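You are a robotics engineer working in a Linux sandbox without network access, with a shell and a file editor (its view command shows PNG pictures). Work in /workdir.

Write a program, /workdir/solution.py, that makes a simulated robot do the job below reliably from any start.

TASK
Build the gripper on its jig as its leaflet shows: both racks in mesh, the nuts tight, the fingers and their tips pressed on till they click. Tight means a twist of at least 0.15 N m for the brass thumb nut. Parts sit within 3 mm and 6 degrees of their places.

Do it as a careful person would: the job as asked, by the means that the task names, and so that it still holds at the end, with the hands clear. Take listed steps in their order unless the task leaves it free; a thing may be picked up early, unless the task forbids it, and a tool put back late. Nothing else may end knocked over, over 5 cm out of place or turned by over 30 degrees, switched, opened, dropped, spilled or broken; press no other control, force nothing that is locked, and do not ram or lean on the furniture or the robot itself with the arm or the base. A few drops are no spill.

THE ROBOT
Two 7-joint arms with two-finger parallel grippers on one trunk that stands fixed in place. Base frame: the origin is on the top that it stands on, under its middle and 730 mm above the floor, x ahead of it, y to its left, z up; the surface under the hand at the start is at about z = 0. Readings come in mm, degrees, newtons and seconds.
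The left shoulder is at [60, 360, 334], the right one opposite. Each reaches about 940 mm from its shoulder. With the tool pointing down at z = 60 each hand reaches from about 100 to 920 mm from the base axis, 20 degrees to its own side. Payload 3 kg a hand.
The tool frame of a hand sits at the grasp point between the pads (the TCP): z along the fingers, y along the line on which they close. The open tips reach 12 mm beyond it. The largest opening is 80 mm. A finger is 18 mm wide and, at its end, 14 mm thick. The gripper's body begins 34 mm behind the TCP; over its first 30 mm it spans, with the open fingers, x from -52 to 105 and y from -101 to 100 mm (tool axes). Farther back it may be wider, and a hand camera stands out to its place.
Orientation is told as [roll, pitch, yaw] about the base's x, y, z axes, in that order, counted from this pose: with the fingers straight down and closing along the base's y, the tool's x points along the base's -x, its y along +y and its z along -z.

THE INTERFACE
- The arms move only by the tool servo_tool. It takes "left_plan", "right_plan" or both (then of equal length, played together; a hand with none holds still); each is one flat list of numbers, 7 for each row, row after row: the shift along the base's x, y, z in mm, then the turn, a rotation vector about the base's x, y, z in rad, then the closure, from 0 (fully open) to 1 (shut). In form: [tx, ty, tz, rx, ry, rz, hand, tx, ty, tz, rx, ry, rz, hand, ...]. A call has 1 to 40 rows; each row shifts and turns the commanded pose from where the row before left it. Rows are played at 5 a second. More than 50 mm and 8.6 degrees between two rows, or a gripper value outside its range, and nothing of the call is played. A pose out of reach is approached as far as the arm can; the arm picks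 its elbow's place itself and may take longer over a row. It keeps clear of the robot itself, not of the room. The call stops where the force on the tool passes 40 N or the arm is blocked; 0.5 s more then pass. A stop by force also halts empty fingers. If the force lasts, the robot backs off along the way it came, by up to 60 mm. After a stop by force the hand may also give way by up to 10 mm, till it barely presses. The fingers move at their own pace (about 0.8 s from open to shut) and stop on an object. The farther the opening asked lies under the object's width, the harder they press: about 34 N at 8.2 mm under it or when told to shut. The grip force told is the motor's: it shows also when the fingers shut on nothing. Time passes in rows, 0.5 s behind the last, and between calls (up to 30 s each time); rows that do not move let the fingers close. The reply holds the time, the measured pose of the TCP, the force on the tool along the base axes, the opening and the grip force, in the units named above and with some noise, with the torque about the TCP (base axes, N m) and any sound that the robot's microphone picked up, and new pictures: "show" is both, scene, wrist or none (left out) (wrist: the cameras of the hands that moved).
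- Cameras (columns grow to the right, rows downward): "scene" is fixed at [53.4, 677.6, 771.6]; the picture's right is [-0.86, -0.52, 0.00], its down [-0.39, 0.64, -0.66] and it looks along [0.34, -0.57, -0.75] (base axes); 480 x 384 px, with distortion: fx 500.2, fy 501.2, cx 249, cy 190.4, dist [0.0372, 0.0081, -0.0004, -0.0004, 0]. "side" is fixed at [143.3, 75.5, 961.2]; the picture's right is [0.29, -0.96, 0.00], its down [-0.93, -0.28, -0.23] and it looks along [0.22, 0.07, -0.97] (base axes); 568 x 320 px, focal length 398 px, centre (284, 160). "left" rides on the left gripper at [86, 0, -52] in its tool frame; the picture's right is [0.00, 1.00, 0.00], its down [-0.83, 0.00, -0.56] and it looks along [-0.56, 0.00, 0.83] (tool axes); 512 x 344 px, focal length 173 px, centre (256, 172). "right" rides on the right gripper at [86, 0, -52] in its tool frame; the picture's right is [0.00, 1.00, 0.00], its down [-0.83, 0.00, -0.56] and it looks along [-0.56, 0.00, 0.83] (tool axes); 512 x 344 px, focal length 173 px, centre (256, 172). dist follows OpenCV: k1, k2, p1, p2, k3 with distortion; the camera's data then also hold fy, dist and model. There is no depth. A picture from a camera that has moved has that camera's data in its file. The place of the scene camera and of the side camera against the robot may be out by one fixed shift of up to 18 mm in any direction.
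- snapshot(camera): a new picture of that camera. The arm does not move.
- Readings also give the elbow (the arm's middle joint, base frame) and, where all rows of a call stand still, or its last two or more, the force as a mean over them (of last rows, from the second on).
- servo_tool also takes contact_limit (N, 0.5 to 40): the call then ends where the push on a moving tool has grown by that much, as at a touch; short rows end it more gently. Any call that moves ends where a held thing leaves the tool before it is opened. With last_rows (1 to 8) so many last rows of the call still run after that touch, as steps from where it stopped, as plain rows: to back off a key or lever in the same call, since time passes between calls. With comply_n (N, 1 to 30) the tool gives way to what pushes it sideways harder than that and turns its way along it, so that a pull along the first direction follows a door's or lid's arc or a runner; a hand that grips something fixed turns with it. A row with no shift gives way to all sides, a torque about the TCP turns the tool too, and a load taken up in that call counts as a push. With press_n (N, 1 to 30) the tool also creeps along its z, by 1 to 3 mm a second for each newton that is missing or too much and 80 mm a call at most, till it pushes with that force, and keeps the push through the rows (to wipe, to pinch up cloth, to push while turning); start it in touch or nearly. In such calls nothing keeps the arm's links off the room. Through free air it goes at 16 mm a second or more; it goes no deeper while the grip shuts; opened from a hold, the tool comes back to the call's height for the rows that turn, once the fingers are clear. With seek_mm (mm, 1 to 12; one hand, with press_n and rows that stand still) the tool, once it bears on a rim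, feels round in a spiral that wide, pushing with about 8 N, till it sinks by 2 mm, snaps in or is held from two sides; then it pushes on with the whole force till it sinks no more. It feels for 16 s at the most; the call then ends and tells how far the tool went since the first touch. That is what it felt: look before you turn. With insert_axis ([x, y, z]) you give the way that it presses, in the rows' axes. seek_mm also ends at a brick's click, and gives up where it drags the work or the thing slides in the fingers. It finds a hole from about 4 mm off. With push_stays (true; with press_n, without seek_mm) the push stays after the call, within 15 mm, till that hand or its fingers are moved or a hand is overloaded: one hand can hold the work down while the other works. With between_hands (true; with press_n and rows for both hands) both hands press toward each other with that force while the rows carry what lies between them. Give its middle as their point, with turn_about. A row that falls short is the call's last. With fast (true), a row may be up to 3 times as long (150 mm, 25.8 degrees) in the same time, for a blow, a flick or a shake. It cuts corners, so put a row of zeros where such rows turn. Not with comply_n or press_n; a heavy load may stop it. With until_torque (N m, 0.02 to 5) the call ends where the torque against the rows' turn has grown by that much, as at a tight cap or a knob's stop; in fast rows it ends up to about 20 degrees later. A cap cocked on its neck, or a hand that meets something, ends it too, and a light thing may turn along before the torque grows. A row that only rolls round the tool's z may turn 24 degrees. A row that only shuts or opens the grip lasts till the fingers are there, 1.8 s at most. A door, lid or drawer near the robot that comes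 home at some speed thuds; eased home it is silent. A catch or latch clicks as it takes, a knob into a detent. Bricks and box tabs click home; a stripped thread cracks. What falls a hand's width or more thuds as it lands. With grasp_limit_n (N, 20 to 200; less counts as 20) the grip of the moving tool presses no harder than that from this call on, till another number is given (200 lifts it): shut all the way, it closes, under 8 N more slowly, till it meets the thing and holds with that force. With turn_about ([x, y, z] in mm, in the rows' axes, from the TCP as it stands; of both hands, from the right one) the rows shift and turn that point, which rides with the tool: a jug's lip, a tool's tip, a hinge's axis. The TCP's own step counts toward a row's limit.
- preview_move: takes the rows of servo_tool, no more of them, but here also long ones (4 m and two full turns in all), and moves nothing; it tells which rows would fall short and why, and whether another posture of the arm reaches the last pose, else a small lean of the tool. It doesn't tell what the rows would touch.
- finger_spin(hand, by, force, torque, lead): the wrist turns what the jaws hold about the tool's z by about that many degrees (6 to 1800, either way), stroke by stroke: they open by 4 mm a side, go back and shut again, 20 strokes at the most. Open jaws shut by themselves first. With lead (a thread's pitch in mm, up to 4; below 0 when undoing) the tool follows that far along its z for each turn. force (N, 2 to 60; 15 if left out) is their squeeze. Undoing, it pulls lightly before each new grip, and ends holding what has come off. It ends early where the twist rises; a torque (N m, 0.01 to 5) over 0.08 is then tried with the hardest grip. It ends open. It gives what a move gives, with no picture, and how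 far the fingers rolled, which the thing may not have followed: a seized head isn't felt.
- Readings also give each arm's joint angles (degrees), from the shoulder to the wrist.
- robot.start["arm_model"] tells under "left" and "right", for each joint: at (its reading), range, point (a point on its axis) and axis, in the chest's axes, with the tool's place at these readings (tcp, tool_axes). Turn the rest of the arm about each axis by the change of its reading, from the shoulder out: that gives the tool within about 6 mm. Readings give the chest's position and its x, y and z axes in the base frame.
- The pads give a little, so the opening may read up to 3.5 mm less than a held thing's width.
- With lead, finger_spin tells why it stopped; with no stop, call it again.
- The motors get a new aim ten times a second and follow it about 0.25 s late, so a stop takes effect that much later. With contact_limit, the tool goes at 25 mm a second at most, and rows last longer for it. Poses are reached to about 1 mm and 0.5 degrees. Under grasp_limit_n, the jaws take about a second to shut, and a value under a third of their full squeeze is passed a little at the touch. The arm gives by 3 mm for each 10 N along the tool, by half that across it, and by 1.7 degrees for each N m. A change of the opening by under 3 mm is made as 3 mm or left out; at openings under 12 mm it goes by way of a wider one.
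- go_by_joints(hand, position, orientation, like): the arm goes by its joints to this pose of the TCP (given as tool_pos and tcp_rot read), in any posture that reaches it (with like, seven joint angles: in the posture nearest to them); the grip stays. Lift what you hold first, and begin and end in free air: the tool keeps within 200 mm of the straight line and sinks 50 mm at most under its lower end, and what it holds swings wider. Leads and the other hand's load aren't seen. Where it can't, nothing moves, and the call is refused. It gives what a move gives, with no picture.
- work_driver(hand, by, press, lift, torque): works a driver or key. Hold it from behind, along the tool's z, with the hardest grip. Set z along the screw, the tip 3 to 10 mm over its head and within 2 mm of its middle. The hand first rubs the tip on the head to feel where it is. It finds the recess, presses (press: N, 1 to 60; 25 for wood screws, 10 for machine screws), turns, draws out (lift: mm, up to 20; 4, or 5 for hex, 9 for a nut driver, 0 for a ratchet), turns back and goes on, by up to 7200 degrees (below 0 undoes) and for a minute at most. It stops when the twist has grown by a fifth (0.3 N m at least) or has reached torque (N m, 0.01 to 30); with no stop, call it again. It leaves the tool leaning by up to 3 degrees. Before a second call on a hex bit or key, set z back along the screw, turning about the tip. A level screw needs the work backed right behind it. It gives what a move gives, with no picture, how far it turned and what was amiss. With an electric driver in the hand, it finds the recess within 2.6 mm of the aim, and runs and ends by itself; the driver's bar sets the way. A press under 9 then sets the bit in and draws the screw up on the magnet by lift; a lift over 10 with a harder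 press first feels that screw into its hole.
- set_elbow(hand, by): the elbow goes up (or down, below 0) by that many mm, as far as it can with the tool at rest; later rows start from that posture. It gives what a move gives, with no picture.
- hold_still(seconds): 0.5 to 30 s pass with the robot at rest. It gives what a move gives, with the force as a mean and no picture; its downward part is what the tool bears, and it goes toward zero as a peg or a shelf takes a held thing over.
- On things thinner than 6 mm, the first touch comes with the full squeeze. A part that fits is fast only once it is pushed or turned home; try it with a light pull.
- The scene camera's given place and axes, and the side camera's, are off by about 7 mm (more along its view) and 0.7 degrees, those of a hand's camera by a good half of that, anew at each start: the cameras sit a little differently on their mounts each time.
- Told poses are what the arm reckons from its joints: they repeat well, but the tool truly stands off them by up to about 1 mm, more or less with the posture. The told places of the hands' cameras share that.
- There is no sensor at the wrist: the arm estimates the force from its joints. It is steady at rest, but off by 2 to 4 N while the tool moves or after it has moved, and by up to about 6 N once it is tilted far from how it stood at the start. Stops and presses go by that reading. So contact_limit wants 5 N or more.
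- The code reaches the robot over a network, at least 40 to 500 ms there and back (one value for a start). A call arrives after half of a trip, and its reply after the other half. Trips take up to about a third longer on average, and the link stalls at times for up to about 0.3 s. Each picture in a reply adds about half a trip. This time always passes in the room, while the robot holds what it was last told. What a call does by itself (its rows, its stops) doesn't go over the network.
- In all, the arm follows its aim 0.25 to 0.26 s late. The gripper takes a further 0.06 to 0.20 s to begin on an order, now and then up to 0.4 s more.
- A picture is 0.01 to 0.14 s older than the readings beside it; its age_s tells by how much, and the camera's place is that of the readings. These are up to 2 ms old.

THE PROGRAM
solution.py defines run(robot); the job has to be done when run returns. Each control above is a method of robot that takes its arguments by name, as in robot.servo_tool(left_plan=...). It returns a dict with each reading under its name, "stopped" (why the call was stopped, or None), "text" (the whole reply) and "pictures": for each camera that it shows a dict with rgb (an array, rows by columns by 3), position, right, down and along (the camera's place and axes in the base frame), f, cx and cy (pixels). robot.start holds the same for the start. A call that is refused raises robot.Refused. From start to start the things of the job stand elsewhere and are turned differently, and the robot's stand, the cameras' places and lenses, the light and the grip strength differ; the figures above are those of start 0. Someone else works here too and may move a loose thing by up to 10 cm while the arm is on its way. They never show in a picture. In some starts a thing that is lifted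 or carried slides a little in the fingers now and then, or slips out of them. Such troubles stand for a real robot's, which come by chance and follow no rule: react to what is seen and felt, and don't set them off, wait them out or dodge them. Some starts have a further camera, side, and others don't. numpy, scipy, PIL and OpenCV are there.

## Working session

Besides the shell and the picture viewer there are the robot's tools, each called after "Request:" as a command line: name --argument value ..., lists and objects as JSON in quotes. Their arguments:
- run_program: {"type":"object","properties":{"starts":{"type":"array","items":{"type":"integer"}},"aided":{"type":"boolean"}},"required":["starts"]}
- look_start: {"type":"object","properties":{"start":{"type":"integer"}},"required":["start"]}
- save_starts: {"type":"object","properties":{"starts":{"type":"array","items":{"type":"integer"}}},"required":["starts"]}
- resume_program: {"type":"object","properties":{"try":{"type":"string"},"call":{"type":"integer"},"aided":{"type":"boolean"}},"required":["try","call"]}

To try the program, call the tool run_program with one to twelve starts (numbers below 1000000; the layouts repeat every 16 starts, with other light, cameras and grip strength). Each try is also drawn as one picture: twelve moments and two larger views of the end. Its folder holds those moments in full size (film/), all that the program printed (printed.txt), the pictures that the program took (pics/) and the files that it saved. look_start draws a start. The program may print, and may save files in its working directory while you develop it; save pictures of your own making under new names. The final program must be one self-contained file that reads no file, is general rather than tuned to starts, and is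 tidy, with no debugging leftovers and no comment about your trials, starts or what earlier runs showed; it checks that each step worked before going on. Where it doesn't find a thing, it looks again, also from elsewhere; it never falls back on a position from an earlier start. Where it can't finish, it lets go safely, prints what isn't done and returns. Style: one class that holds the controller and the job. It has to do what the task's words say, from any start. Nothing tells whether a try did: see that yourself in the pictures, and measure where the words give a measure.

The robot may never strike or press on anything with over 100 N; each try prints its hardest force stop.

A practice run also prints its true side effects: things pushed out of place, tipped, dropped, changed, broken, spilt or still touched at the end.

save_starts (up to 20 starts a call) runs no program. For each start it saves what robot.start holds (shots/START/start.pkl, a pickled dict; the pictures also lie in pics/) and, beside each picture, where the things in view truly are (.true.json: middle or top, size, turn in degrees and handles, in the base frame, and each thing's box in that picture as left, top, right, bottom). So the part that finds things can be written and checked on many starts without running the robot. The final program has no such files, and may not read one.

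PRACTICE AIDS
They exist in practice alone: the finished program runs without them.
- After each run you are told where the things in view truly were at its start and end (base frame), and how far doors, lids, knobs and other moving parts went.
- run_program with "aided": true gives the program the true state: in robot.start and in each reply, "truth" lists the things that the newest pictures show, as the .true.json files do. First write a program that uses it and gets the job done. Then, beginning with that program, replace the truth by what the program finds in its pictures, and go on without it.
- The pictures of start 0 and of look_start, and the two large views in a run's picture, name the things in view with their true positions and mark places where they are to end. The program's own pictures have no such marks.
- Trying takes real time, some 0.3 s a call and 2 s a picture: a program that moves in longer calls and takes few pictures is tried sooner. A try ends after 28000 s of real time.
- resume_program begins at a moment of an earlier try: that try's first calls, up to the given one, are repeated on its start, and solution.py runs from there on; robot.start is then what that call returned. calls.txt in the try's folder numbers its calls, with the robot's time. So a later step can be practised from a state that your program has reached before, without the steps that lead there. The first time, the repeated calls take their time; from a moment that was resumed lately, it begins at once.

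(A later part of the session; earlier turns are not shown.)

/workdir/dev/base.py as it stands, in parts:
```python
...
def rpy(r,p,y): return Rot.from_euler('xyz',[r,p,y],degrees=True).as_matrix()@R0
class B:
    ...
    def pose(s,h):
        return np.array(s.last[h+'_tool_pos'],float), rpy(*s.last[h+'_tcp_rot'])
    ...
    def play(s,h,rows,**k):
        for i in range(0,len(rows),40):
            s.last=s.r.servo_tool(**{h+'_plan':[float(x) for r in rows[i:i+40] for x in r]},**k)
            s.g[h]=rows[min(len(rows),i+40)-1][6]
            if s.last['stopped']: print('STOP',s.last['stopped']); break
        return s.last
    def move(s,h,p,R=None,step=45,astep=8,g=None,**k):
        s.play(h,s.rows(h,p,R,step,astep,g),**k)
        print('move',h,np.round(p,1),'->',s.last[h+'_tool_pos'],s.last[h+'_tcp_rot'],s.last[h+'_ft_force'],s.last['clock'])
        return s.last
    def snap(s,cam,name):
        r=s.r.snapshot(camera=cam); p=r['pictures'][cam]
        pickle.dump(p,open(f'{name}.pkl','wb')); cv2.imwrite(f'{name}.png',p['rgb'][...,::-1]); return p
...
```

View /workdir/v/a.png

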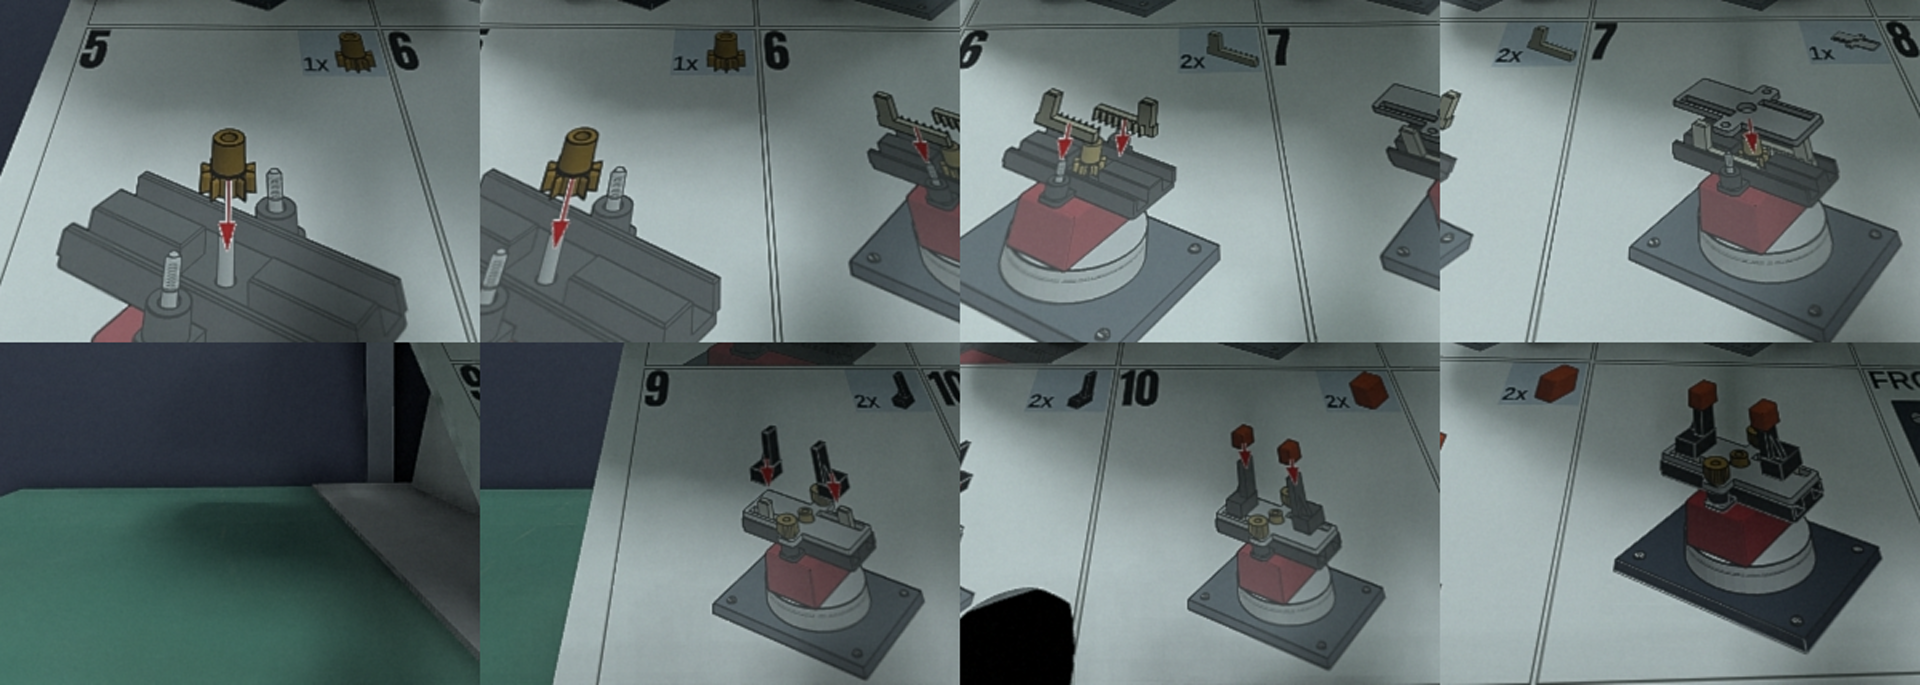

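```bash
cd /workdir; cat > dev/mont.py <<'E'
import cv2, numpy as np, sys, pickle
def proj(p,X):
    X=np.atleast_2d(np.array(X,float))-p['position']
    z=X@p['along']; return np.c_[X@p['right']/z*p['f']+p['cx'],X@p['down']/z*p['f']+p['cy']]
def crop(p,c,half,out=380,gam=1.0):
    uv=proj(p,c)[0]; z=(np.array(c)-p['position'])@p['along']; r=half*p['f']/z
    s=out/(2*r); M=np.array([[s,0,out/2-s*uv[0]],[0,s,out/2-s*uv[1]]])
    im=cv2.warpAffine(np.ascontiguousarray(p['rgb'][...,::-1]),M,(out,out),flags=cv2.INTER_CUBIC)
    return (255*(im/255.)**gam).astype(np.uint8)
def grid(ims,n):
    while len(ims)%n: ims=ims+[np.zeros_like(ims[0])]
    return np.vstack([np.hstack(ims[i:i+n]) for i in range(0,len(ims),n)])
E
python3 - <<'E'
import sys; sys.path.insert(0,'dev')
from mont import *
T={'jig':((400,175,30),95),'finger':((297,68,8),48),'tip':((300,161,8),25),'pinion':((270,248,12),25),'rack':((373,314,16),42),'nut':((338,-10,8),45)}
ims=[]
for k,(c,h) in T.items():
    for y in (-90,-30,30,90):
        p=pickle.load(open(f'runs/004_start0/{k}_{y}.pkl','rb')); ims.append(crop(p,c,h,320,0.6))
cv2.imwrite('v/a.png',grid(ims,6))
E
```

```text
(no output)
```

View /workdir/v/a.png

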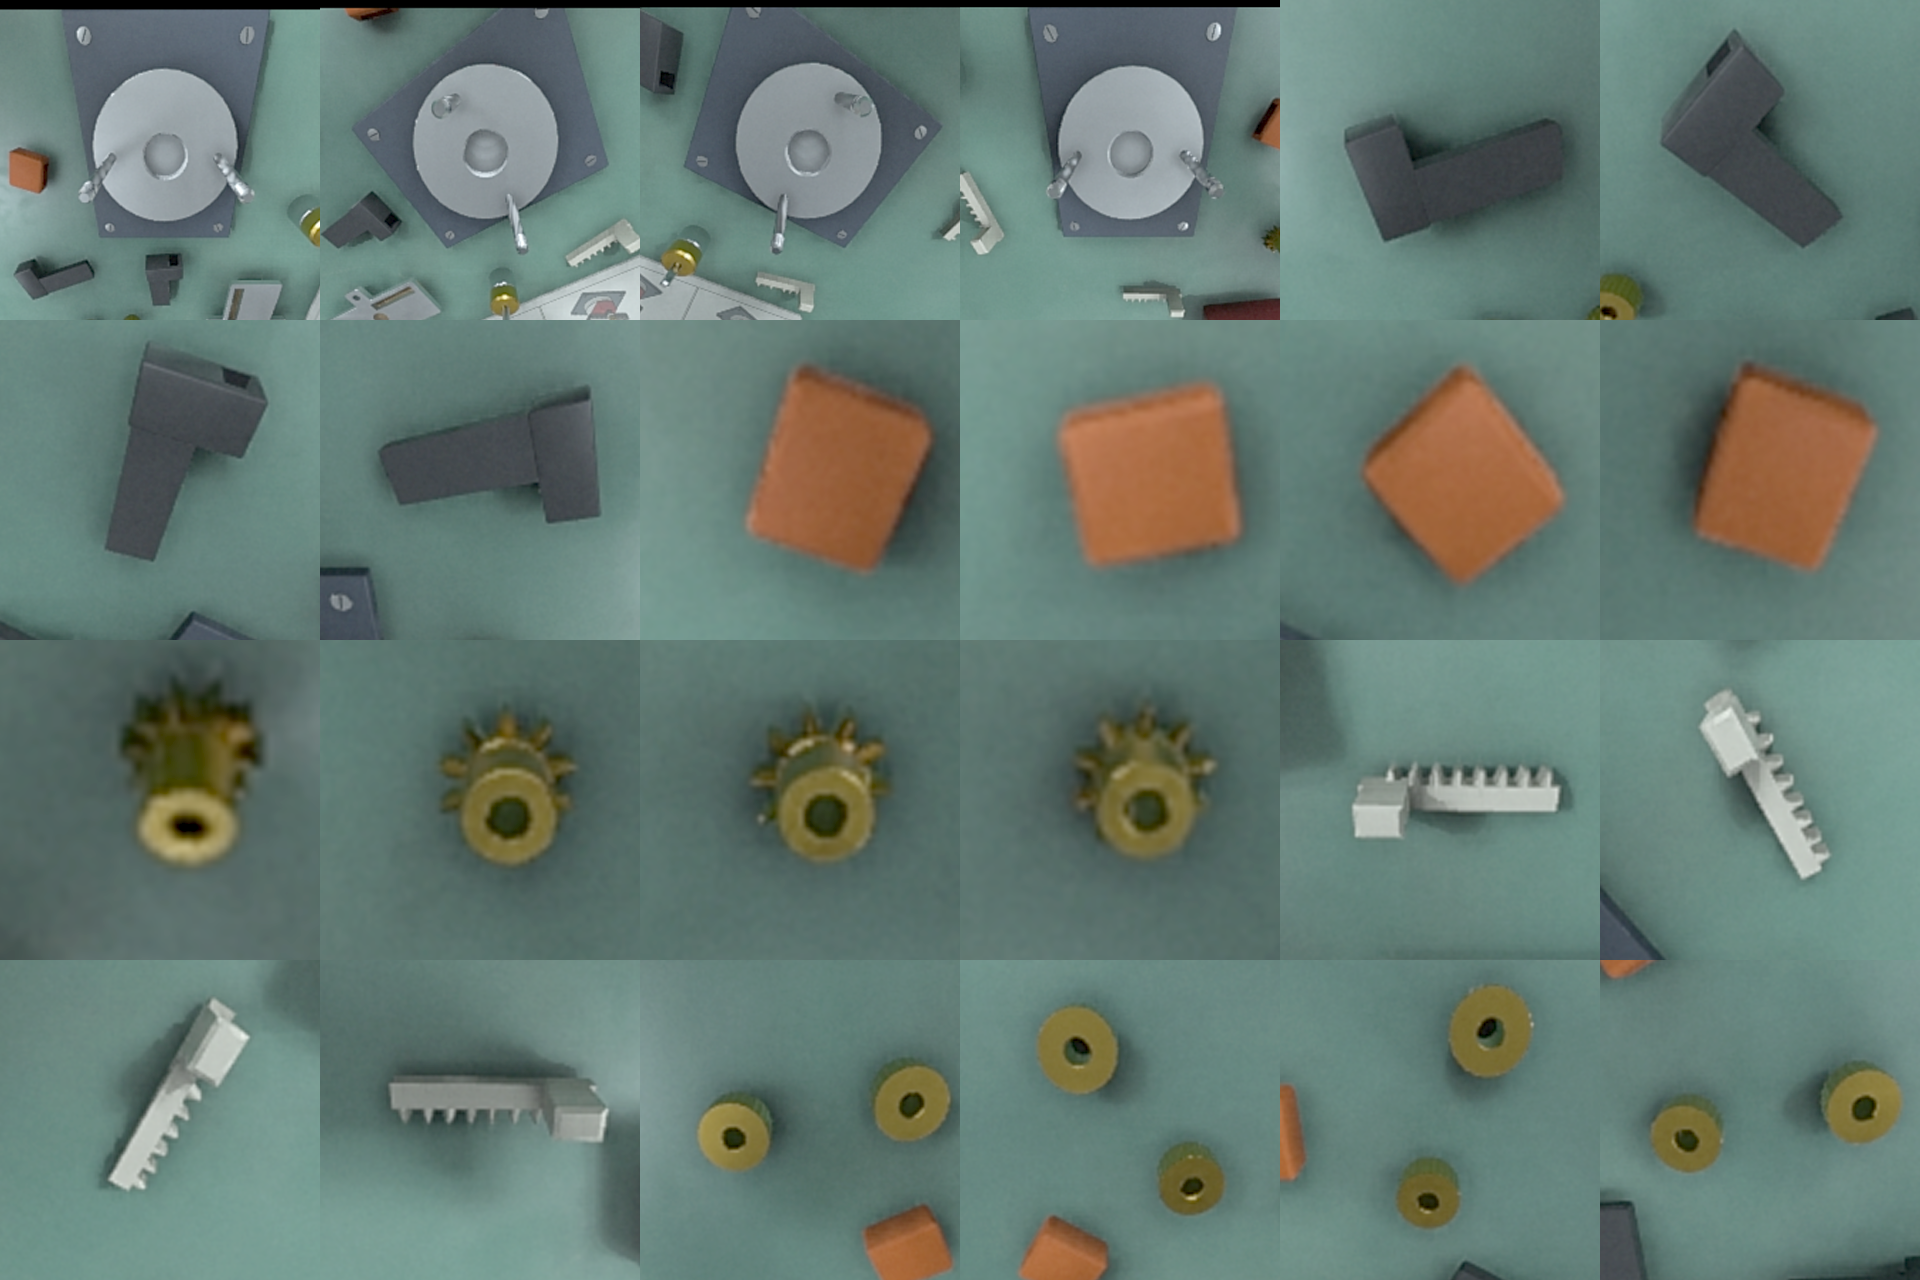

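```bash
cd /workdir; cat dev/base.py > solution.py; cat >> solution.py <<'E'
def run(robot):
    b=B(robot)
    b.move('right',[450,-350,350],rpy(0,0,0))
    b.move('left',[380,250,250],rpy(0,0,0))
    def prev(h,p,R):
        t=time.time()
        rows=b.rows(h,p,R,step=3000,astep=60)
        r=robot.preview_move(**{h+'_plan':[float(x) for r in rows for x in r]})
        print('PREV',h,p,round(time.time()-t,2),{k:v for k,v in r.items() if k not in ('pictures',)})
    prev('left',[400,200,100],rpy(0,0,0))
    prev('left',[222,389,20],rpy(0,0,0))
    prev('left',[222,389,20],rpy(0,0,90))
    prev('left',[222,389,20],rpy(0,0,179))
    prev('left',[222,389,20],rpy(0,0,-90))
    prev('left',[20,0,120],rpy(0,0,-90))
    prev('left',[90,-22,20],rpy(0,0,-90))
    prev('right',[222,389,20],rpy(0,0,60))
    prev('right',[380,250,250],rpy(0,0,60))
    for k in range(6):
        b.play('left',[[0.3,0,0,0,0,0,0]]); print(b.last['left_tool_pos'],b.last['left_tcp_rot'],b.last['left_ft_force'],b.last['clock'])
    for k in range(6):
        b.play('left',[[-0.3,0,0,0,0,0,0]]); print(b.last['left_tool_pos'],b.last['left_tcp_rot'],b.last['left_ft_force'],b.last['clock'])
    for k in range(3):
        b.play('left',[[0,0,0,0,0,0,0]]*3); print(b.last['left_tool_pos'],b.last['left_tcp_rot'],b.last['left_ft_force'],b.last['clock'])
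    for k in range(4):
        b.play('left',[[0,40*(-1)**k,0,0,0,0,0]]*2); print(b.last['left_tool_pos'],b.last['left_tcp_rot'],b.last['left_ft_force'],b.last['clock'])
        b.play('left',[[0,0,0,0,0,0,0]]*2); print('  ',b.last['left_tool_pos'],b.last['left_tcp_rot'],b.last['left_ft_force'],b.last['clock'])
    for g in (0,0.4,0.75,1.0):
        b.play('left',[[0,0,0,0,0,0,g]]); print(b.last['left_gripper_width'],b.last['left_gripper_force'],b.last['clock'])
        b.snap('left',f'g{g}')
    print(b.last['text']); print(b.last.keys())
    r=robot.snapshot(camera='left'); print(r['text'],r.keys()); print(r['truth'])
E
```

```text
(no output)
```

Request:
run_program --starts '[0]' --aided true

```text
start 0: the program ran to its end; ended at 36 s after 43 calls; force stops 0; side effects: none; picture: runs/005_start0/film.png
truly, at the start (base frame, mm): gear motor middle [509.0, 129.0, 32.0], turned 24.0 degrees; motor housing middle [273.0, 350.0, 18.0], turned -82.0 degrees; rack guide middle [162.0, 117.0, 7.0], turned -133.0 degrees; brass pinion middle [270.0, 248.0, 12.0], turned -47.0 degrees; slotted cover middle [482.0, 5.0, 15.0], turned -90.0 degrees; toothed rack middle [516.0, 220.0, 16.0], turned -78.0 degrees; toothed rack middle [373.0, 314.0, 16.0], turned -1.0 degrees; brass thumb nut middle [362.0, -5.0, 8.0], turned 179.0 degrees; gripper finger middle [297.0, 68.0, 6.0], turned 14.0 degrees; rubber fingertip middle [370.0, -58.0, 8.0], turned -63.0 degrees; brass thumb nut middle [314.0, -14.0, 8.0], turned 165.0 degrees; gripper finger middle [399.0, 55.0, 6.0], turned -86.0 degrees; rubber fingertip middle [300.0, 161.0, 8.0], turned -19.0 degrees; gripper leaflet middle [646.0, 175.0, 133.0], turned -90.0 degrees; idler wheel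 middle [487.0, -230.0, 6.0], turned -90.0 degrees
truly, at the end (base frame, mm): gear motor middle [509.0, 129.0, 32.0], turned 24.0 degrees; motor housing middle [273.0, 350.0, 18.0], turned -82.0 degrees; rack guide middle [162.0, 117.0, 7.0], turned -133.0 degrees; brass pinion middle [270.0, 248.0, 12.0], turned -47.0 degrees; slotted cover middle [482.0, 5.0, 15.0], turned -90.0 degrees; toothed rack middle [516.0, 220.0, 16.0], turned -78.0 degrees; toothed rack middle [373.0, 314.0, 16.0], turned -1.0 degrees; brass thumb nut middle [362.0, -5.0, 8.0], turned 179.0 degrees; gripper finger middle [297.0, 68.0, 6.0], turned 14.0 degrees; rubber fingertip middle [370.0, -58.0, 8.0], turned -63.0 degrees; brass thumb nut middle [314.0, -14.0, 8.0], turned 165.0 degrees; gripper finger middle [399.0, 55.0, 6.0], turned -86.0 degrees; rubber fingertip middle [300.0, 161.0, 8.0], turned -19.0 degrees; gripper leaflet middle [646.0, 175.0, 133.0], turned -90.0 degrees; can motor middle [507.0, -310.0, 20.0], turned -90.0 degrees; drum wheel middle [422.0, -300.0, 11.0], turned -90.0 degrees
, 'right_moment', 'right_gripper_width', 'right_gripper_force', 'right_joint angles', 'right_elbow', "left joints allow a turn about the tool's z of", 'chest position', 'chest axes', 'truth', 'pictures'])
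taken dict_keys(['stopped', 'text', 'taken', 'truth', 'pictures'])
[{'name': 'gear motor', 'centre': [509.0, 129.0, 32.0], 'size': [25.0, 25.0, 63.0], 'yaw': 24.0, 'tilt': 0, 'foot_top_z': [0.0, 63.0]}, {'name': 'motor housing', 'centre': [273.0, 350.0, 18.0], 'size': [48.0, 82.0, 35.0], 'yaw': -82.0, 'tilt': 0, 'foot_top_z': [0.0, 35.0]}, {'name': 'rack guide', 'centre': [162.0, 117.0, 7.0], 'size': [116.0, 82.0, 14.0], 'yaw': -133.0, 'tilt': 0, 'foot_top_z': [0.0, 14.0]}, {'name': 'brass pinion', 'centre': [270.0, 248.0, 12.0], 'size': [23.0, 23.0, 24.0], 'yaw': -47.0, 'tilt': 0, 'foot_top_z': [0.0, 24.0]}, {'name': 'slotted cover', 'centre': [482.0, 5.0, 15.0], 'size': [116.0, 82.0, 6.0], 'yaw': -90.0, 'tilt': 0, 'foot_top_z': [12.0, 18.0]}, {'name': 'toothed rack', 'centre': [516.0, 220.0, 16.0], 'size': [56.0, 11.0, 32.0], 'yaw': -78.0, 'tilt': 0, 'foot_top_z': [0.0, 32.0]}, {'name': 'toothed rack', 'centre': [373.0, 314.0, 16.0], 'size': [56.0, 11.0, 32.0], 'yaw': -1.0, 'tilt': 0, 'foot_top_z': [0.0, 32.0]}, {'name': 'brass thumb nut', 'centre': [362.0, -5.0, 8.0], 'size': [20.0, 20.0, 16.0], 'yaw': 179.0, 'tilt': 0, 'foot_top_z': [0.0, 16.0]}, {'name': 'gripper finger', 'centre': [297.0, 68.0, 6.0], 'size': [19.0, 32.0, 62.0], 'yaw': 14.0, 'tilt': 103, 'foot_top_z': [-10.0, 22.0]}, {'name': 'rubber fingertip', 'centre': [370.0, -58.0, 8.0], 'size': [15.0, 25.0, 22.0], 'yaw': -63.0, 'tilt': 90, 'foot_top_z': [0.0, 15.0]}, {'name': 'brass thumb nut', 'centre': [314.0, -14.0, 8.0], 'size': [20.0, 20.0, 16.0], 'yaw': 165.0, 'tilt': 0, 'foot_top_z': [0.0, 16.0]}, {'name': 'gripper finger', 'centre': [399.0, 55.0, 6.0], 'size': [19.0, 32.0, 62.0], 'yaw': -86.0, 'tilt': 103, 'foot_top_z': [-10.0, 22.0]}, {'name': 'rubber fingertip', 'centre': [300.0, 161.0, 8.0], 'size':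 [15.0, 25.0, 22.0], 'yaw': -19.0, 'tilt': 90, 'foot_top_z': [0.0, 15.0]}, {'name': 'gripper leaflet', 'centre': [646.0, 175.0, 133.0], 'size': [420.0, 193.0, 265.0], 'yaw': -90.0, 'tilt': 0, 'foot_top_z': [0.0, 265.0]}, {'name': 'can motor', 'centre': [507.0, -310.0, 20.0], 'size': [26.0, 26.0, 39.0], 'yaw': -90.0, 'tilt': 0, 'foot_top_z': [0.0, 39.0]}, {'name': 'drum wheel', 'centre': [422.0, -300.0, 11.0], 'size': [56.0, 56.0, 22.0], 'yaw': -90.0, 'tilt': 0, 'foot_top_z': [0.0, 22.0]}]
```

```bash
cd /workdir; cut -c1-900 runs/005_start0/printed.txt | head -60
```

```text
move right [ 450 -350  350] -> [451.5, -349.8, 349.9] [-0.2, -0.1, 0.1] [-1.9, -0.4, -1.4] 3.4
move left [380 250 250] -> [379.7, 250.0, 249.6] [0.2, 0.0, 0.2] [0.8, 0.6, -0.5] 5.3
PREV left [400, 200, 100] 0.24 {'stopped': None, 'text': 'every row is in reach', 'every row is in reach': '', 'truth': [{'name': 'gear motor', 'centre': [509.0, 129.0, 32.0], 'size': [25.0, 25.0, 63.0], 'yaw': 24.0, 'tilt': 0, 'foot_top_z': [0.0, 63.0]}, {'name': 'motor housing', 'centre': [273.0, 350.0, 18.0], 'size': [48.0, 82.0, 35.0], 'yaw': -82.0, 'tilt': 0, 'foot_top_z': [0.0, 35.0]}, {'name': 'rack guide', 'centre': [162.0, 117.0, 7.0], 'size': [116.0, 82.0, 14.0], 'yaw': -133.0, 'tilt': 0, 'foot_top_z': [0.0, 14.0]}, {'name': 'brass pinion', 'centre': [270.0, 248.0, 12.0], 'size': [23.0, 23.0, 24.0], 'yaw': -47.0, 'tilt': 0, 'foot_top_z': [0.0, 24.0]}, {'name': 'slotted cover', 'centre': [482.0, 5.0, 15.0], 'size': [116.0, 82.0, 6.0], 'yaw': -90.0, 'tilt': 0, 'foot_top_z': [12.0, 18.0]}, {'name': 'toothed rack', 'centre': [516.0, 220.0, 16.0], 'size': [56.0, 11.0, 32.0], 'yaw': 
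PREV left [222, 389, 20] 0.16 {'stopped': None, 'text': "left hand would fall short: row 1 (row 1: the arm would meet the robot's body; short by 182.0 mm and 0.0 degrees; no clear posture reaches the last pose from here; it does with the tool turned by [-21.0, 21.0, 0.0] degrees about the base axes)", 'left hand would fall short': "row 1 (row 1: the arm would meet the robot's body; short by 182.0 mm and 0.0 degrees; no clear posture reaches the last pose from here; it does with the tool turned by [-21.0, 21.0, 0.0] degrees about the base axes)", 'truth': [{'name': 'gear motor', 'centre': [509.0, 129.0, 32.0], 'size': [25.0, 25.0, 63.0], 'yaw': 24.0, 'tilt': 0, 'foot_top_z': [0.0, 63.0]}, {'name': 'motor housing', 'centre': [273.0, 350.0, 18.0], 'size': [48.0, 82.0, 35.0], 'yaw': -82.0, 'tilt': 0, 'foot_top_z': [0.0, 35.0]}, {'name': 'rack guide', 'centre': [162.0, 117.0, 7.0], 'size': [1
PREV left [222, 389, 20] 0.19 {'stopped': None, 'text': 'left hand would fall short: row 1, 2 (row 1: joint 4 at its end (1 is at the shoulder); short by 26.0 mm and 8.0 degrees; no clear posture reaches the last pose from here)', 'left hand would fall short': 'row 1, 2 (row 1: joint 4 at its end (1 is at the shoulder); short by 26.0 mm and 8.0 degrees; no clear posture reaches the last pose from here)', 'truth': [{'name': 'gear motor', 'centre': [509.0, 129.0, 32.0], 'size': [25.0, 25.0, 63.0], 'yaw': 24.0, 'tilt': 0, 'foot_top_z': [0.0, 63.0]}, {'name': 'motor housing', 'centre': [273.0, 350.0, 18.0], 'size': [48.0, 82.0, 35.0], 'yaw': -82.0, 'tilt': 0, 'foot_top_z': [0.0, 35.0]}, {'name': 'rack guide', 'centre': [162.0, 117.0, 7.0], 'size': [116.0, 82.0, 14.0], 'yaw': -133.0, 'tilt': 0, 'foot_top_z': [0.0, 14.0]}, {'name': 'brass pinion', 'centre': [270.0, 248.0, 12.0], 'size': [23.0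,
PREV left [222, 389, 20] 0.24 {'stopped': None, 'text': "left hand would fall short: row 2, 3 (row 2: the arm would meet the robot's body; short by 78.0 mm and 45.0 degrees; another posture of the arm reaches the last pose)", 'left hand would fall short': "row 2, 3 (row 2: the arm would meet the robot's body; short by 78.0 mm and 45.0 degrees; another posture of the arm reaches the last pose)", 'truth': [{'name': 'gear motor', 'centre': [509.0, 129.0, 32.0], 'size': [25.0, 25.0, 63.0], 'yaw': 24.0, 'tilt': 0, 'foot_top_z': [0.0, 63.0]}, {'name': 'motor housing', 'centre': [273.0, 350.0, 18.0], 'size': [48.0, 82.0, 35.0], 'yaw': -82.0, 'tilt': 0, 'foot_top_z': [0.0, 35.0]}, {'name': 'rack guide', 'centre': [162.0, 117.0, 7.0], 'size': [116.0, 82.0, 14.0], 'yaw': -133.0, 'tilt': 0, 'foot_top_z': [0.0, 14.0]}, {'name': 'brass pinion', 'centre': [270.0, 248.0, 12.0], 'size': [23.0, 23.0, 24.
PREV left [222, 389, 20] 0.18 {'stopped': None, 'text': "left hand would fall short: row 1, 2 (row 1: the arm would meet the robot's body; short by 25.0 mm and 7.0 degrees; no clear posture reaches the last pose from here)", 'left hand would fall short': "row 1, 2 (row 1: the arm would meet the robot's body; short by 25.0 mm and 7.0 degrees; no clear posture reaches the last pose from here)", 'truth': [{'name': 'gear motor', 'centre': [509.0, 129.0, 32.0], 'size': [25.0, 25.0, 63.0], 'yaw': 24.0, 'tilt': 0, 'foot_top_z': [0.0, 63.0]}, {'name': 'motor housing', 'centre': [273.0, 350.0, 18.0], 'size': [48.0, 82.0, 35.0], 'yaw': -82.0, 'tilt': 0, 'foot_top_z': [0.0, 35.0]}, {'name': 'rack guide', 'centre': [162.0, 117.0, 7.0], 'size': [116.0, 82.0, 14.0], 'yaw': -133.0, 'tilt': 0, 'foot_top_z': [0.0, 14.0]}, {'name': 'brass pinion', 'centre': [270.0, 248.0, 12.0], 'size': [23.0, 23.0, 24.0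]
PREV left [20, 0, 120] 0.25 {'stopped': None, 'text': "left hand would fall short: row 2 (row 2: the arm would meet the robot's body; short by 99.0 mm and 19.0 degrees; no clear posture reaches the last pose from here)", 'left hand would fall short': "row 2 (row 2: the arm would meet the robot's body; short by 99.0 mm and 19.0 degrees; no clear posture reaches the last pose from here)", 'truth': [{'name': 'gear motor', 'centre': [509.0, 129.0, 32.0], 'size': [25.0, 25.0, 63.0], 'yaw': 24.0, 'tilt': 0, 'foot_top_z': [0.0, 63.0]}, {'name': 'motor housing', 'centre': [273.0, 350.0, 18.0], 'size': [48.0, 82.0, 35.0], 'yaw': -82.0, 'tilt': 0, 'foot_top_z': [0.0, 35.0]}, {'name': 'rack guide', 'centre': [162.0, 117.0, 7.0], 'size': [116.0, 82.0, 14.0], 'yaw': -133.0, 'tilt': 0, 'foot_top_z': [0.0, 14.0]}, {'name': 'brass pinion', 'centre': [270.0, 248.0, 12.0], 'size': [23.0, 23.0, 24.0], 'yaw
PREV left [90, -22, 20] 0.25 {'stopped': None, 'text': "left hand would fall short: row 2 (row 2: the arm would meet the robot's body; short by 65.0 mm and 13.0 degrees; no clear posture reaches the last pose from here)", 'left hand would fall short': "row 2 (row 2: the arm would meet the robot's body; short by 65.0 mm and 13.0 degrees; no clear posture reaches the last pose from here)", 'truth': [{'name': 'gear motor', 'centre': [509.0, 129.0, 32.0], 'size': [25.0, 25.0, 63.0], 'yaw': 24.0, 'tilt': 0, 'foot_top_z': [0.0, 63.0]}, {'name': 'motor housing', 'centre': [273.0, 350.0, 18.0], 'size': [48.0, 82.0, 35.0], 'yaw': -82.0, 'tilt': 0, 'foot_top_z': [0.0, 35.0]}, {'name': 'rack guide', 'centre': [162.0, 117.0, 7.0], 'size': [116.0, 82.0, 14.0], 'yaw': -133.0, 'tilt': 0, 'foot_top_z': [0.0, 14.0]}, {'name': 'brass pinion', 'centre': [270.0, 248.0, 12.0], 'size': [23.0, 23.0, 24.0], 'ya
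PREV right [222, 389, 20] 0.33 {'stopped': None, 'text': 'right hand would fall short: row 1 (row 1: the arm would meet the other arm; short by 312.0 mm and 22.0 degrees; no clear posture reaches the last pose from here)', 'right hand would fall short': 'row 1 (row 1: the arm would meet the other arm; short by 312.0 mm and 22.0 degrees; no clear posture reaches the last pose from here)', 'truth': [{'name': 'gear motor', 'centre': [509.0, 129.0, 32.0], 'size': [25.0, 25.0, 63.0], 'yaw': 24.0, 'tilt': 0, 'foot_top_z': [0.0, 63.0]}, {'name': 'motor housing', 'centre': [273.0, 350.0, 18.0], 'size': [48.0, 82.0, 35.0], 'yaw': -82.0, 'tilt': 0, 'foot_top_z': [0.0, 35.0]}, {'name': 'rack guide', 'centre': [162.0, 117.0, 7.0], 'size': [116.0, 82.0, 14.0], 'yaw': -133.0, 'tilt': 0, 'foot_top_z': [0.0, 14.0]}, {'name': 'brass pinion', 'centre': [270.0, 248.0, 12.0], 'size': [23.0, 23.0, 24.0], 'ya
PREV right [380, 250, 250] 0.28 {'stopped': None, 'text': 'right hand would fall short: row 1 (row 1: the arm would meet the other arm; short by 118.0 mm and 11.0 degrees; no clear posture reaches the last pose from here)', 'right hand would fall short': 'row 1 (row 1: the arm would meet the other arm; short by 118.0 mm and 11.0 degrees; no clear posture reaches the last pose from here)', 'truth': [{'name': 'gear motor', 'centre': [509.0, 129.0, 32.0], 'size': [25.0, 25.0, 63.0], 'yaw': 24.0, 'tilt': 0, 'foot_top_z': [0.0, 63.0]}, {'name': 'motor housing', 'centre': [273.0, 350.0, 18.0], 'size': [48.0, 82.0, 35.0], 'yaw': -82.0, 'tilt': 0, 'foot_top_z': [0.0, 35.0]}, {'name': 'rack guide', 'centre': [162.0, 117.0, 7.0], 'size': [116.0, 82.0, 14.0], 'yaw': -133.0, 'tilt': 0, 'foot_top_z': [0.0, 14.0]}, {'name': 'brass pinion', 'centre': [270.0, 248.0, 12.0], 'size': [23.0, 23.0, 24.0], 'y
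[379.9, 250.0, 250.3] [0.0, 0.0, 0.1] [0.5, -0.3, -1.4] 7.7
[379.9, 250.0, 250.3] [0.0, 0.0, 0.1] [0.5, -0.3, -1.2] 8.6
[380.6, 250.9, 250.2] [0.0, 0.0, 0.1] [0.3, -0.6, -1.2] 9.5
[380.6, 250.8, 250.3] [0.0, 0.0, 0.1] [0.4, -0.7, -1.3] 10.3
[381.2, 249.6, 250.1] [0.0, 0.0, 0.1] [-0.3, 0.3, -1.3] 11.2
[381.2, 249.7, 250.2] [0.0, 0.0, 0.1] [-0.4, 0.0, -1.3] 12.1
[381.2, 249.7, 250.2] [0.0, 0.0, 0.1] [-0.3, 0.1, -1.3] 13.0
[381.2, 249.7, 250.2] [0.0, 0.0, 0.1] [-0.3, 0.0, -1.2] 13.9
[381.2, 249.7, 250.2] [0.0, 0.0, 0.1] [-0.3, 0.3, -1.4] 14.8
[380.8, 250.9, 250.0] [0.0, 0.0, 0.1] [0.0, -1.4, -1.5] 15.6
[379.8, 250.2, 250.2] [0.0, 0.0, 0.1] [0.6, -1.5, -1.1] 16.5
[379.9, 250.2, 250.1] [0.0, 0.0, 0.1] [0.6, -1.6, -1.0] 17.4
[379.9, 250.2, 250.1] [0.0, 0.0, 0.1] [1.0, -1.4, -1.2] 18.7
[379.9, 250.2, 250.1] [0.0, 0.0, 0.1] [0.8, -1.8, -0.9] 19.9
[379.9, 250.2, 250.1] [0.0, 0.0, 0.1] [0.8, -1.7, -1.0] 21.2
[379.4, 330.5, 250.1] [-0.3, 0.0, 0.1] [0.9, -0.3, -1.3] 22.3
   [379.5, 330.1, 249.9] [0.0, 0.0, 0.1] [1.1, 0.1, -1.4] 23.4
[380.4, 250.0, 249.7] [0.2, 0.0, 0.1] [-0.2, -0.3, -1.6] 24.4
   [380.5, 250.2, 249.7] [0.0, 0.0, 0.1] [-0.5, -0.3, -1.5] 25.5
[379.5, 330.3, 249.8] [-0.3, 0.0, 0.0] [-0.5, -1.2, -1.0] 26.6
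   [379.5, 330.3, 249.8] [0.0, 0.0, 0.1] [-0.7, -1.1, -1.1] 27.7
[380.0, 250.2, 249.6] [0.2, 0.0, 0.1] [0.9, -0.1, -1.0] 28.7
   [379.8, 250.0, 250.1] [0.0, 0.0, 0.1] [1.0, 0.1, -1.8] 29.8
80.1 0.1 30.7
47.9 0.1 32.2
19.9 0.0 33.6
0.0 26.8 34.9
clock: 34.9
left_tool_pos: [379.8, 250.0, 250.1]
left_tcp_rot: [0.0, 0.0, 0.1]
left_ft_force: [1.1, 0.2, -1.7]
left_mean force: [1.08, 0.2, -1.68]
left_moment: [0.0, 0.16, 0.13]
left_gripper_width: 0.0
left_gripper_force: 26.8
left_joint angles: [0.9, -32.9, 19.4, 162.0, 13.6, 50.2, 8.7]
left_elbow: [-47.0, 333.9, 642.0]
right_tool_pos: [451.4, -349.7, 349.9]
right_tcp_rot: [-0.2, -0.1, 0.1]
right_ft_force: [-1.8, -0.1, -0.5]
right_mean force: [-1.79, -0.02, -0.47]
right_moment: [0.2, -0.14, -0.03]
right_gripper_width: 80.1
right_gripper_force: 0.0
right_joint angles: [13.0, -28.9, -10.4, 144.4, -5.7, 64.2, 6.3]
right_elbow: [-15.9, -392.9, 650.0]
left joints allow a turn about the tool's z of: [270.0, -140.0]
chest position: [0.2, 0.1, 334.0]
chest axes: [[1.0, 0.0, 0.0], [0.0, 1.0, 0.0], [0.0, 0.0, 1.0]]
```

```bash
cd /workdir; cat dev/base.py > solution.py; cat >> solution.py <<'E'
def run(robot):
    b=B(robot)
    def prev(h,p,R):
        rows=b.rows(h,p,R,step=60,astep=15)
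        return robot.preview_move(**{h+'_plan':[float(x) for r in rows for x in r]})['text']
    def leaf_ok(p,R):
        P=np.array([[x,y,z] for x in(-52,105) for y in(-101,101) for z in(-34,-110)]+[[x,y,12] for x in(-9,9) for y in(-55,55)]+[[x,y,-260] for x in(-60,60) for y in(-60,60)])@R.T+p
        return np.all(((P-[545,0,0])@[-0.82,0,0.574]>15)|(P[:,2]>290)), P[:,2].min()
    def view(h,name,c,yaw,pitch,dist,off,zmin):
        R=Rot.from_euler('z',yaw,degrees=True).as_matrix()@rpy(0,pitch,0)
        a=np.radians(34-off); d=R@np.array([-np.sin(a),0,np.cos(a)])
        p=np.array(c)-d*dist-R@np.array([86,0,-52.])
        ok,z=leaf_ok(p,R)
        if not ok or z<zmin: print('skip',name,ok,z); return
        p0,Rc=b.pose(h)
        b.move(h,[p0[0],p0[1],max(p0[2],150)],None)
        q=np.array([p[0],p[1],max(p[2],150)])
        t=prev(h,q,R)
        if 'every' not in t: print('skip',name,t); return
        b.move(h,q,R)
        if 'every' not in prev(h,p,R): print('skip2',name); return
        b.move(h,p,R,step=15); b.play(h,[[0]*7]*2)
        b.snap(h,name)
    b.move('right',[450,-350,350],rpy(0,0,0))
    b.move('left',[380,250,250],rpy(0,0,0))
    tr={}
    for t in robot.start['truth']: tr.setdefault(t['name'],t['centre'])
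    print(tr)
    J=(400,125,25)
    i=0
    for yaw,pitch,dist,off in [(0,0,200,15),(0,25,240,0),(-45,0,180,25),(-90,0,200,15),(-90,-20,200,15),(-130,0,200,15),(-45,20,220,0),(45,0,180,25),(90,0,200,15),(90,-20,200,15),(60,20,230,0),(0,-20,220,15)]:
        view('left',f'jig_{i}',J,yaw,pitch,dist,off,100); i+=1
    for k,c,dist,zmin in [('guide',(365,265,10),125,45),('housing',(378,382,30),125,45),('cover',(388,-80,5),125,25),('rack',(393,32,14),110,40)]:
        i=0
        for yaw,pitch,off in [(90,0,20),(45,-20,20),(0,0,20),(0,20,10),(-45,0,20),(-90,-25,20),(-90,0,20),(-135,-20,20)]:
            R=Rot.from_euler('z',yaw,degrees=True).as_matrix()@rpy(0,pitch,0)
            a=np.radians(34-off); d=R@np.array([-np.sin(a),0,np.cos(a)])
            p=np.array(c)-d*dist-R@np.array([86,0,-52.])
            near=np.hypot(p[0]-J[0],p[1]-J[1])<165
            view('left',f'{k}_{i}',c,yaw,pitch,dist+(55 if near else 0),off,96 if near else zmin); i+=1
E
```

```text
(no output)
```

Request:
run_program --starts '[6]' --aided true

```text
start 6: the program ran to its end; ended at 188 s after 238 calls; force stops 0; side effects: none; picture: runs/006_start6/film.png
truly, at the start (base frame, mm): gear motor middle [141.0, 240.0, 32.0], turned 67.0 degrees; motor housing middle [378.0, 382.0, 18.0], turned -101.0 degrees; rack guide middle [365.0, 265.0, 7.0], turned 37.0 degrees; brass pinion middle [284.0, 160.0, 12.0], turned 88.0 degrees; slotted cover middle [388.0, -80.0, 3.0], turned -76.0 degrees; toothed rack middle [210.0, 313.0, 16.0], turned -169.0 degrees; toothed rack middle [393.0, 32.0, 16.0], turned 138.0 degrees; brass thumb nut middle [290.0, 42.0, 8.0], turned -117.0 degrees; gripper finger middle [467.0, 168.0, 9.0], turned 133.0 degrees; rubber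 fingertip middle [246.0, -67.0, 8.0], turned 121.0 degrees; brass thumb nut middle [230.0, -113.0, 8.0], turned 32.0 degrees; gripper finger middle [141.0, 93.0, 6.0], turned 47.0 degrees; rubber fingertip middle [493.0, -181.0, 8.0], turned -124.0 degrees; gripper leaflet middle [643.0, 144.0, 133.0], turned -90.0 degrees; idler wheel middle [487.0, -280.0, 6.0], turned -90.0 degrees; can motor middle [507.0, -360.0, 20.0], turned -90.0 degrees
truly, at the end (base frame, mm): gear motor middle [141.0, 240.0, 32.0], turned 67.0 degrees; motor housing middle [378.0, 382.0, 18.0], turned -101.0 degrees; rack guide middle [365.0, 265.0, 7.0], turned 37.0 degrees; brass pinion middle [284.0, 160.0, 12.0], turned 88.0 degrees; slotted cover middle [388.0, -80.0, 3.0], turned -76.0 degrees; toothed rack middle [210.0, 313.0, 16.0], turned -169.0 degrees; toothed rack middle [393.0, 32.0, 16.0], turned 138.0 degrees; brass thumb nut middle [290.0, 42.0, 8.0], turned -117.0 degrees; gripper finger middle [467.0, 168.0, 9.0], turned 133.0 degrees; rubber fingertip middle [246.0, -67.0, 8.0], turned 121.0 degrees; brass thumb nut middle [230.0, -113.0, 8.0], turned 32.0 degrees; gripper finger middle [141.0, 93.0, 6.0], turned 47.0 degrees; rubber fingertip middle [493.0, -181.0, 8.0], turned -124.0 degrees; gripper leaflet middle [643.0, 144.0, 133.0], turned -90.0 degrees; motor bridge middle [367.0, -265.0, 5.0], turned -90.0 degrees; can motor middle [507.0, -360.0, 20.0], turned -90.0 degrees
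at its end (1 is at the shoulder); short by 4.0 mm and 7.0 degrees; another posture of the arm reaches the last pose)
move left [387.6 -38.  150.3] -> [387.6, -38.0, 150.3] [0.1, 0.0, 89.8] [-0.5, 1.4, -0.5] 161.2
move left [ 367.7 -100.3  150. ] -> [367.9, -100.8, 150.4] [-0.3, -20.4, -134.5] [0.9, 1.0, 1.2] 165.3
move left [ 367.7 -100.3   89.2] -> [367.3, -100.5, 89.0] [-0.2, -19.8, -135.4] [0.7, 1.3, 1.8] 167.1
move left [ 367.5 -100.3  150. ] -> [367.8, -100.4, 150.0] [0.0, -19.7, -135.3] [0.2, -0.2, -0.4] 169.4
move left [393.   78.1 150. ] -> [392.9, 78.5, 150.3] [-0.1, 0.1, 90.2] [-0.7, -0.1, 0.0] 173.7
move left [393.   78.1 122.1] -> [393.1, 77.7, 121.9] [-0.1, 0.0, 89.8] [0.1, 0.8, 0.5] 174.8
move left [393.2  78.  150. ] -> [392.8, 77.9, 149.8] [0.3, 0.0, 89.8] [0.3, 0.4, -0.3] 177.1
skip rack_1 left hand would fall short: row 4 (row 4: joint 7 at its end (1 is at the shoulder); short by 6.0 mm and 6.0 degrees; another posture of the arm reaches the last pose)
move left [392.8  77.9 150. ] -> [392.8, 77.8, 149.7] [0.3, 0.0, 89.8] [0.2, 0.3, -0.3] 178.0
skip rack_2 left hand would fall short: row 3, 4, 5, 6 (row 3: joint 7 at its end (1 is at the shoulder); short by 11.0 mm and 15.0 degrees; another posture of the arm reaches the last pose)
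skip rack_3 True 85.96582694663432
move left [392.8  77.8 150. ] -> [392.8, 77.8, 149.7] [0.3, 0.0, 89.8] [0.3, 0.4, -0.3] 178.9
skip rack_4 left hand would fall short: row 3, 4, 5, 6, 7, 8, 9 (row 3: joint 7 at its end (1 is at the shoulder); short by 9.0 mm and 14.0 degrees; another posture of the arm reaches the last pose)
move left [392.8  77.8 150. ] -> [392.9, 77.7, 150.8] [0.3, 0.0, 89.7] [0.0, 1.0, 0.1] 179.9
skip rack_5 left hand would fall short: row 3, 4, 5, 6, 7, 8, 9, 10, 11, 12 (row 3: joint 7 at its end (1 is at the shoulder); short by 3.0 mm and 11.0 degrees; another posture of the arm reaches the last pose)
move left [392.9  77.7 150.8] -> [392.9, 77.7, 150.8] [0.3, 0.0, 89.7] [-0.1, 1.0, 0.0] 180.8
skip rack_6 left hand would fall short: row 3, 4, 5, 6, 7, 8, 9, 10, 11, 12 (row 3: joint 7 at its end (1 is at the shoulder); short by 7.0 mm and 13.0 degrees; another posture of the arm reaches the last pose)
move left [392.9  77.7 150.8] -> [392.9, 77.7, 150.8] [0.3, 0.0, 89.7] [-0.1, 0.8, -0.1] 181.7
move left [388.5  27.5 150. ] -> [388.2, 27.1, 150.4] [-0.3, -20.0, -134.5] [0.2, 1.9, 1.4] 185.8
move left [388.5  27.5 131.3] -> [388.0, 27.2, 131.8] [-0.2, -20.0, -135.3] [1.5, 0.4, 1.3] 187.0
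```

```bash
cd /workdir; ls runs/006_start6/*.pkl | xargs -n1 basename | tr '\n' ' '; python3 - <<'E'
import sys,glob; sys.path.insert(0,'dev')
from mont import *
T={'jig':((400,125,35),100),'guide':((365,265,7),75),'housing':((378,382,20),65),'cover':((388,-80,3),75)}
ims=[]
for k,(c,h) in T.items():
    for f in sorted(glob.glob(f'runs/006_start6/{k}_*.pkl'))[:5]:
        p=pickle.load(open(f,'rb')); ims.append(crop(p,c,h,380,0.55))
cv2.imwrite('v/a.png',grid(ims,5))
E
```

```text
cover_0.pkl cover_7.pkl guide_0.pkl guide_1.pkl guide_2.pkl guide_3.pkl guide_4.pkl guide_5.pkl guide_6.pkl guide_7.pkl housing_2.pkl housing_3.pkl housing_4.pkl housing_5.pkl housing_6.pkl housing_7.pkl jig_0.pkl jig_1.pkl jig_10.pkl jig_11.pkl jig_2.pkl jig_3.pkl jig_4.pkl jig_5.pkl jig_6.pkl jig_7.pkl jig_8.pkl jig_9.pkl rack_0.pkl rack_7.pkl 
```

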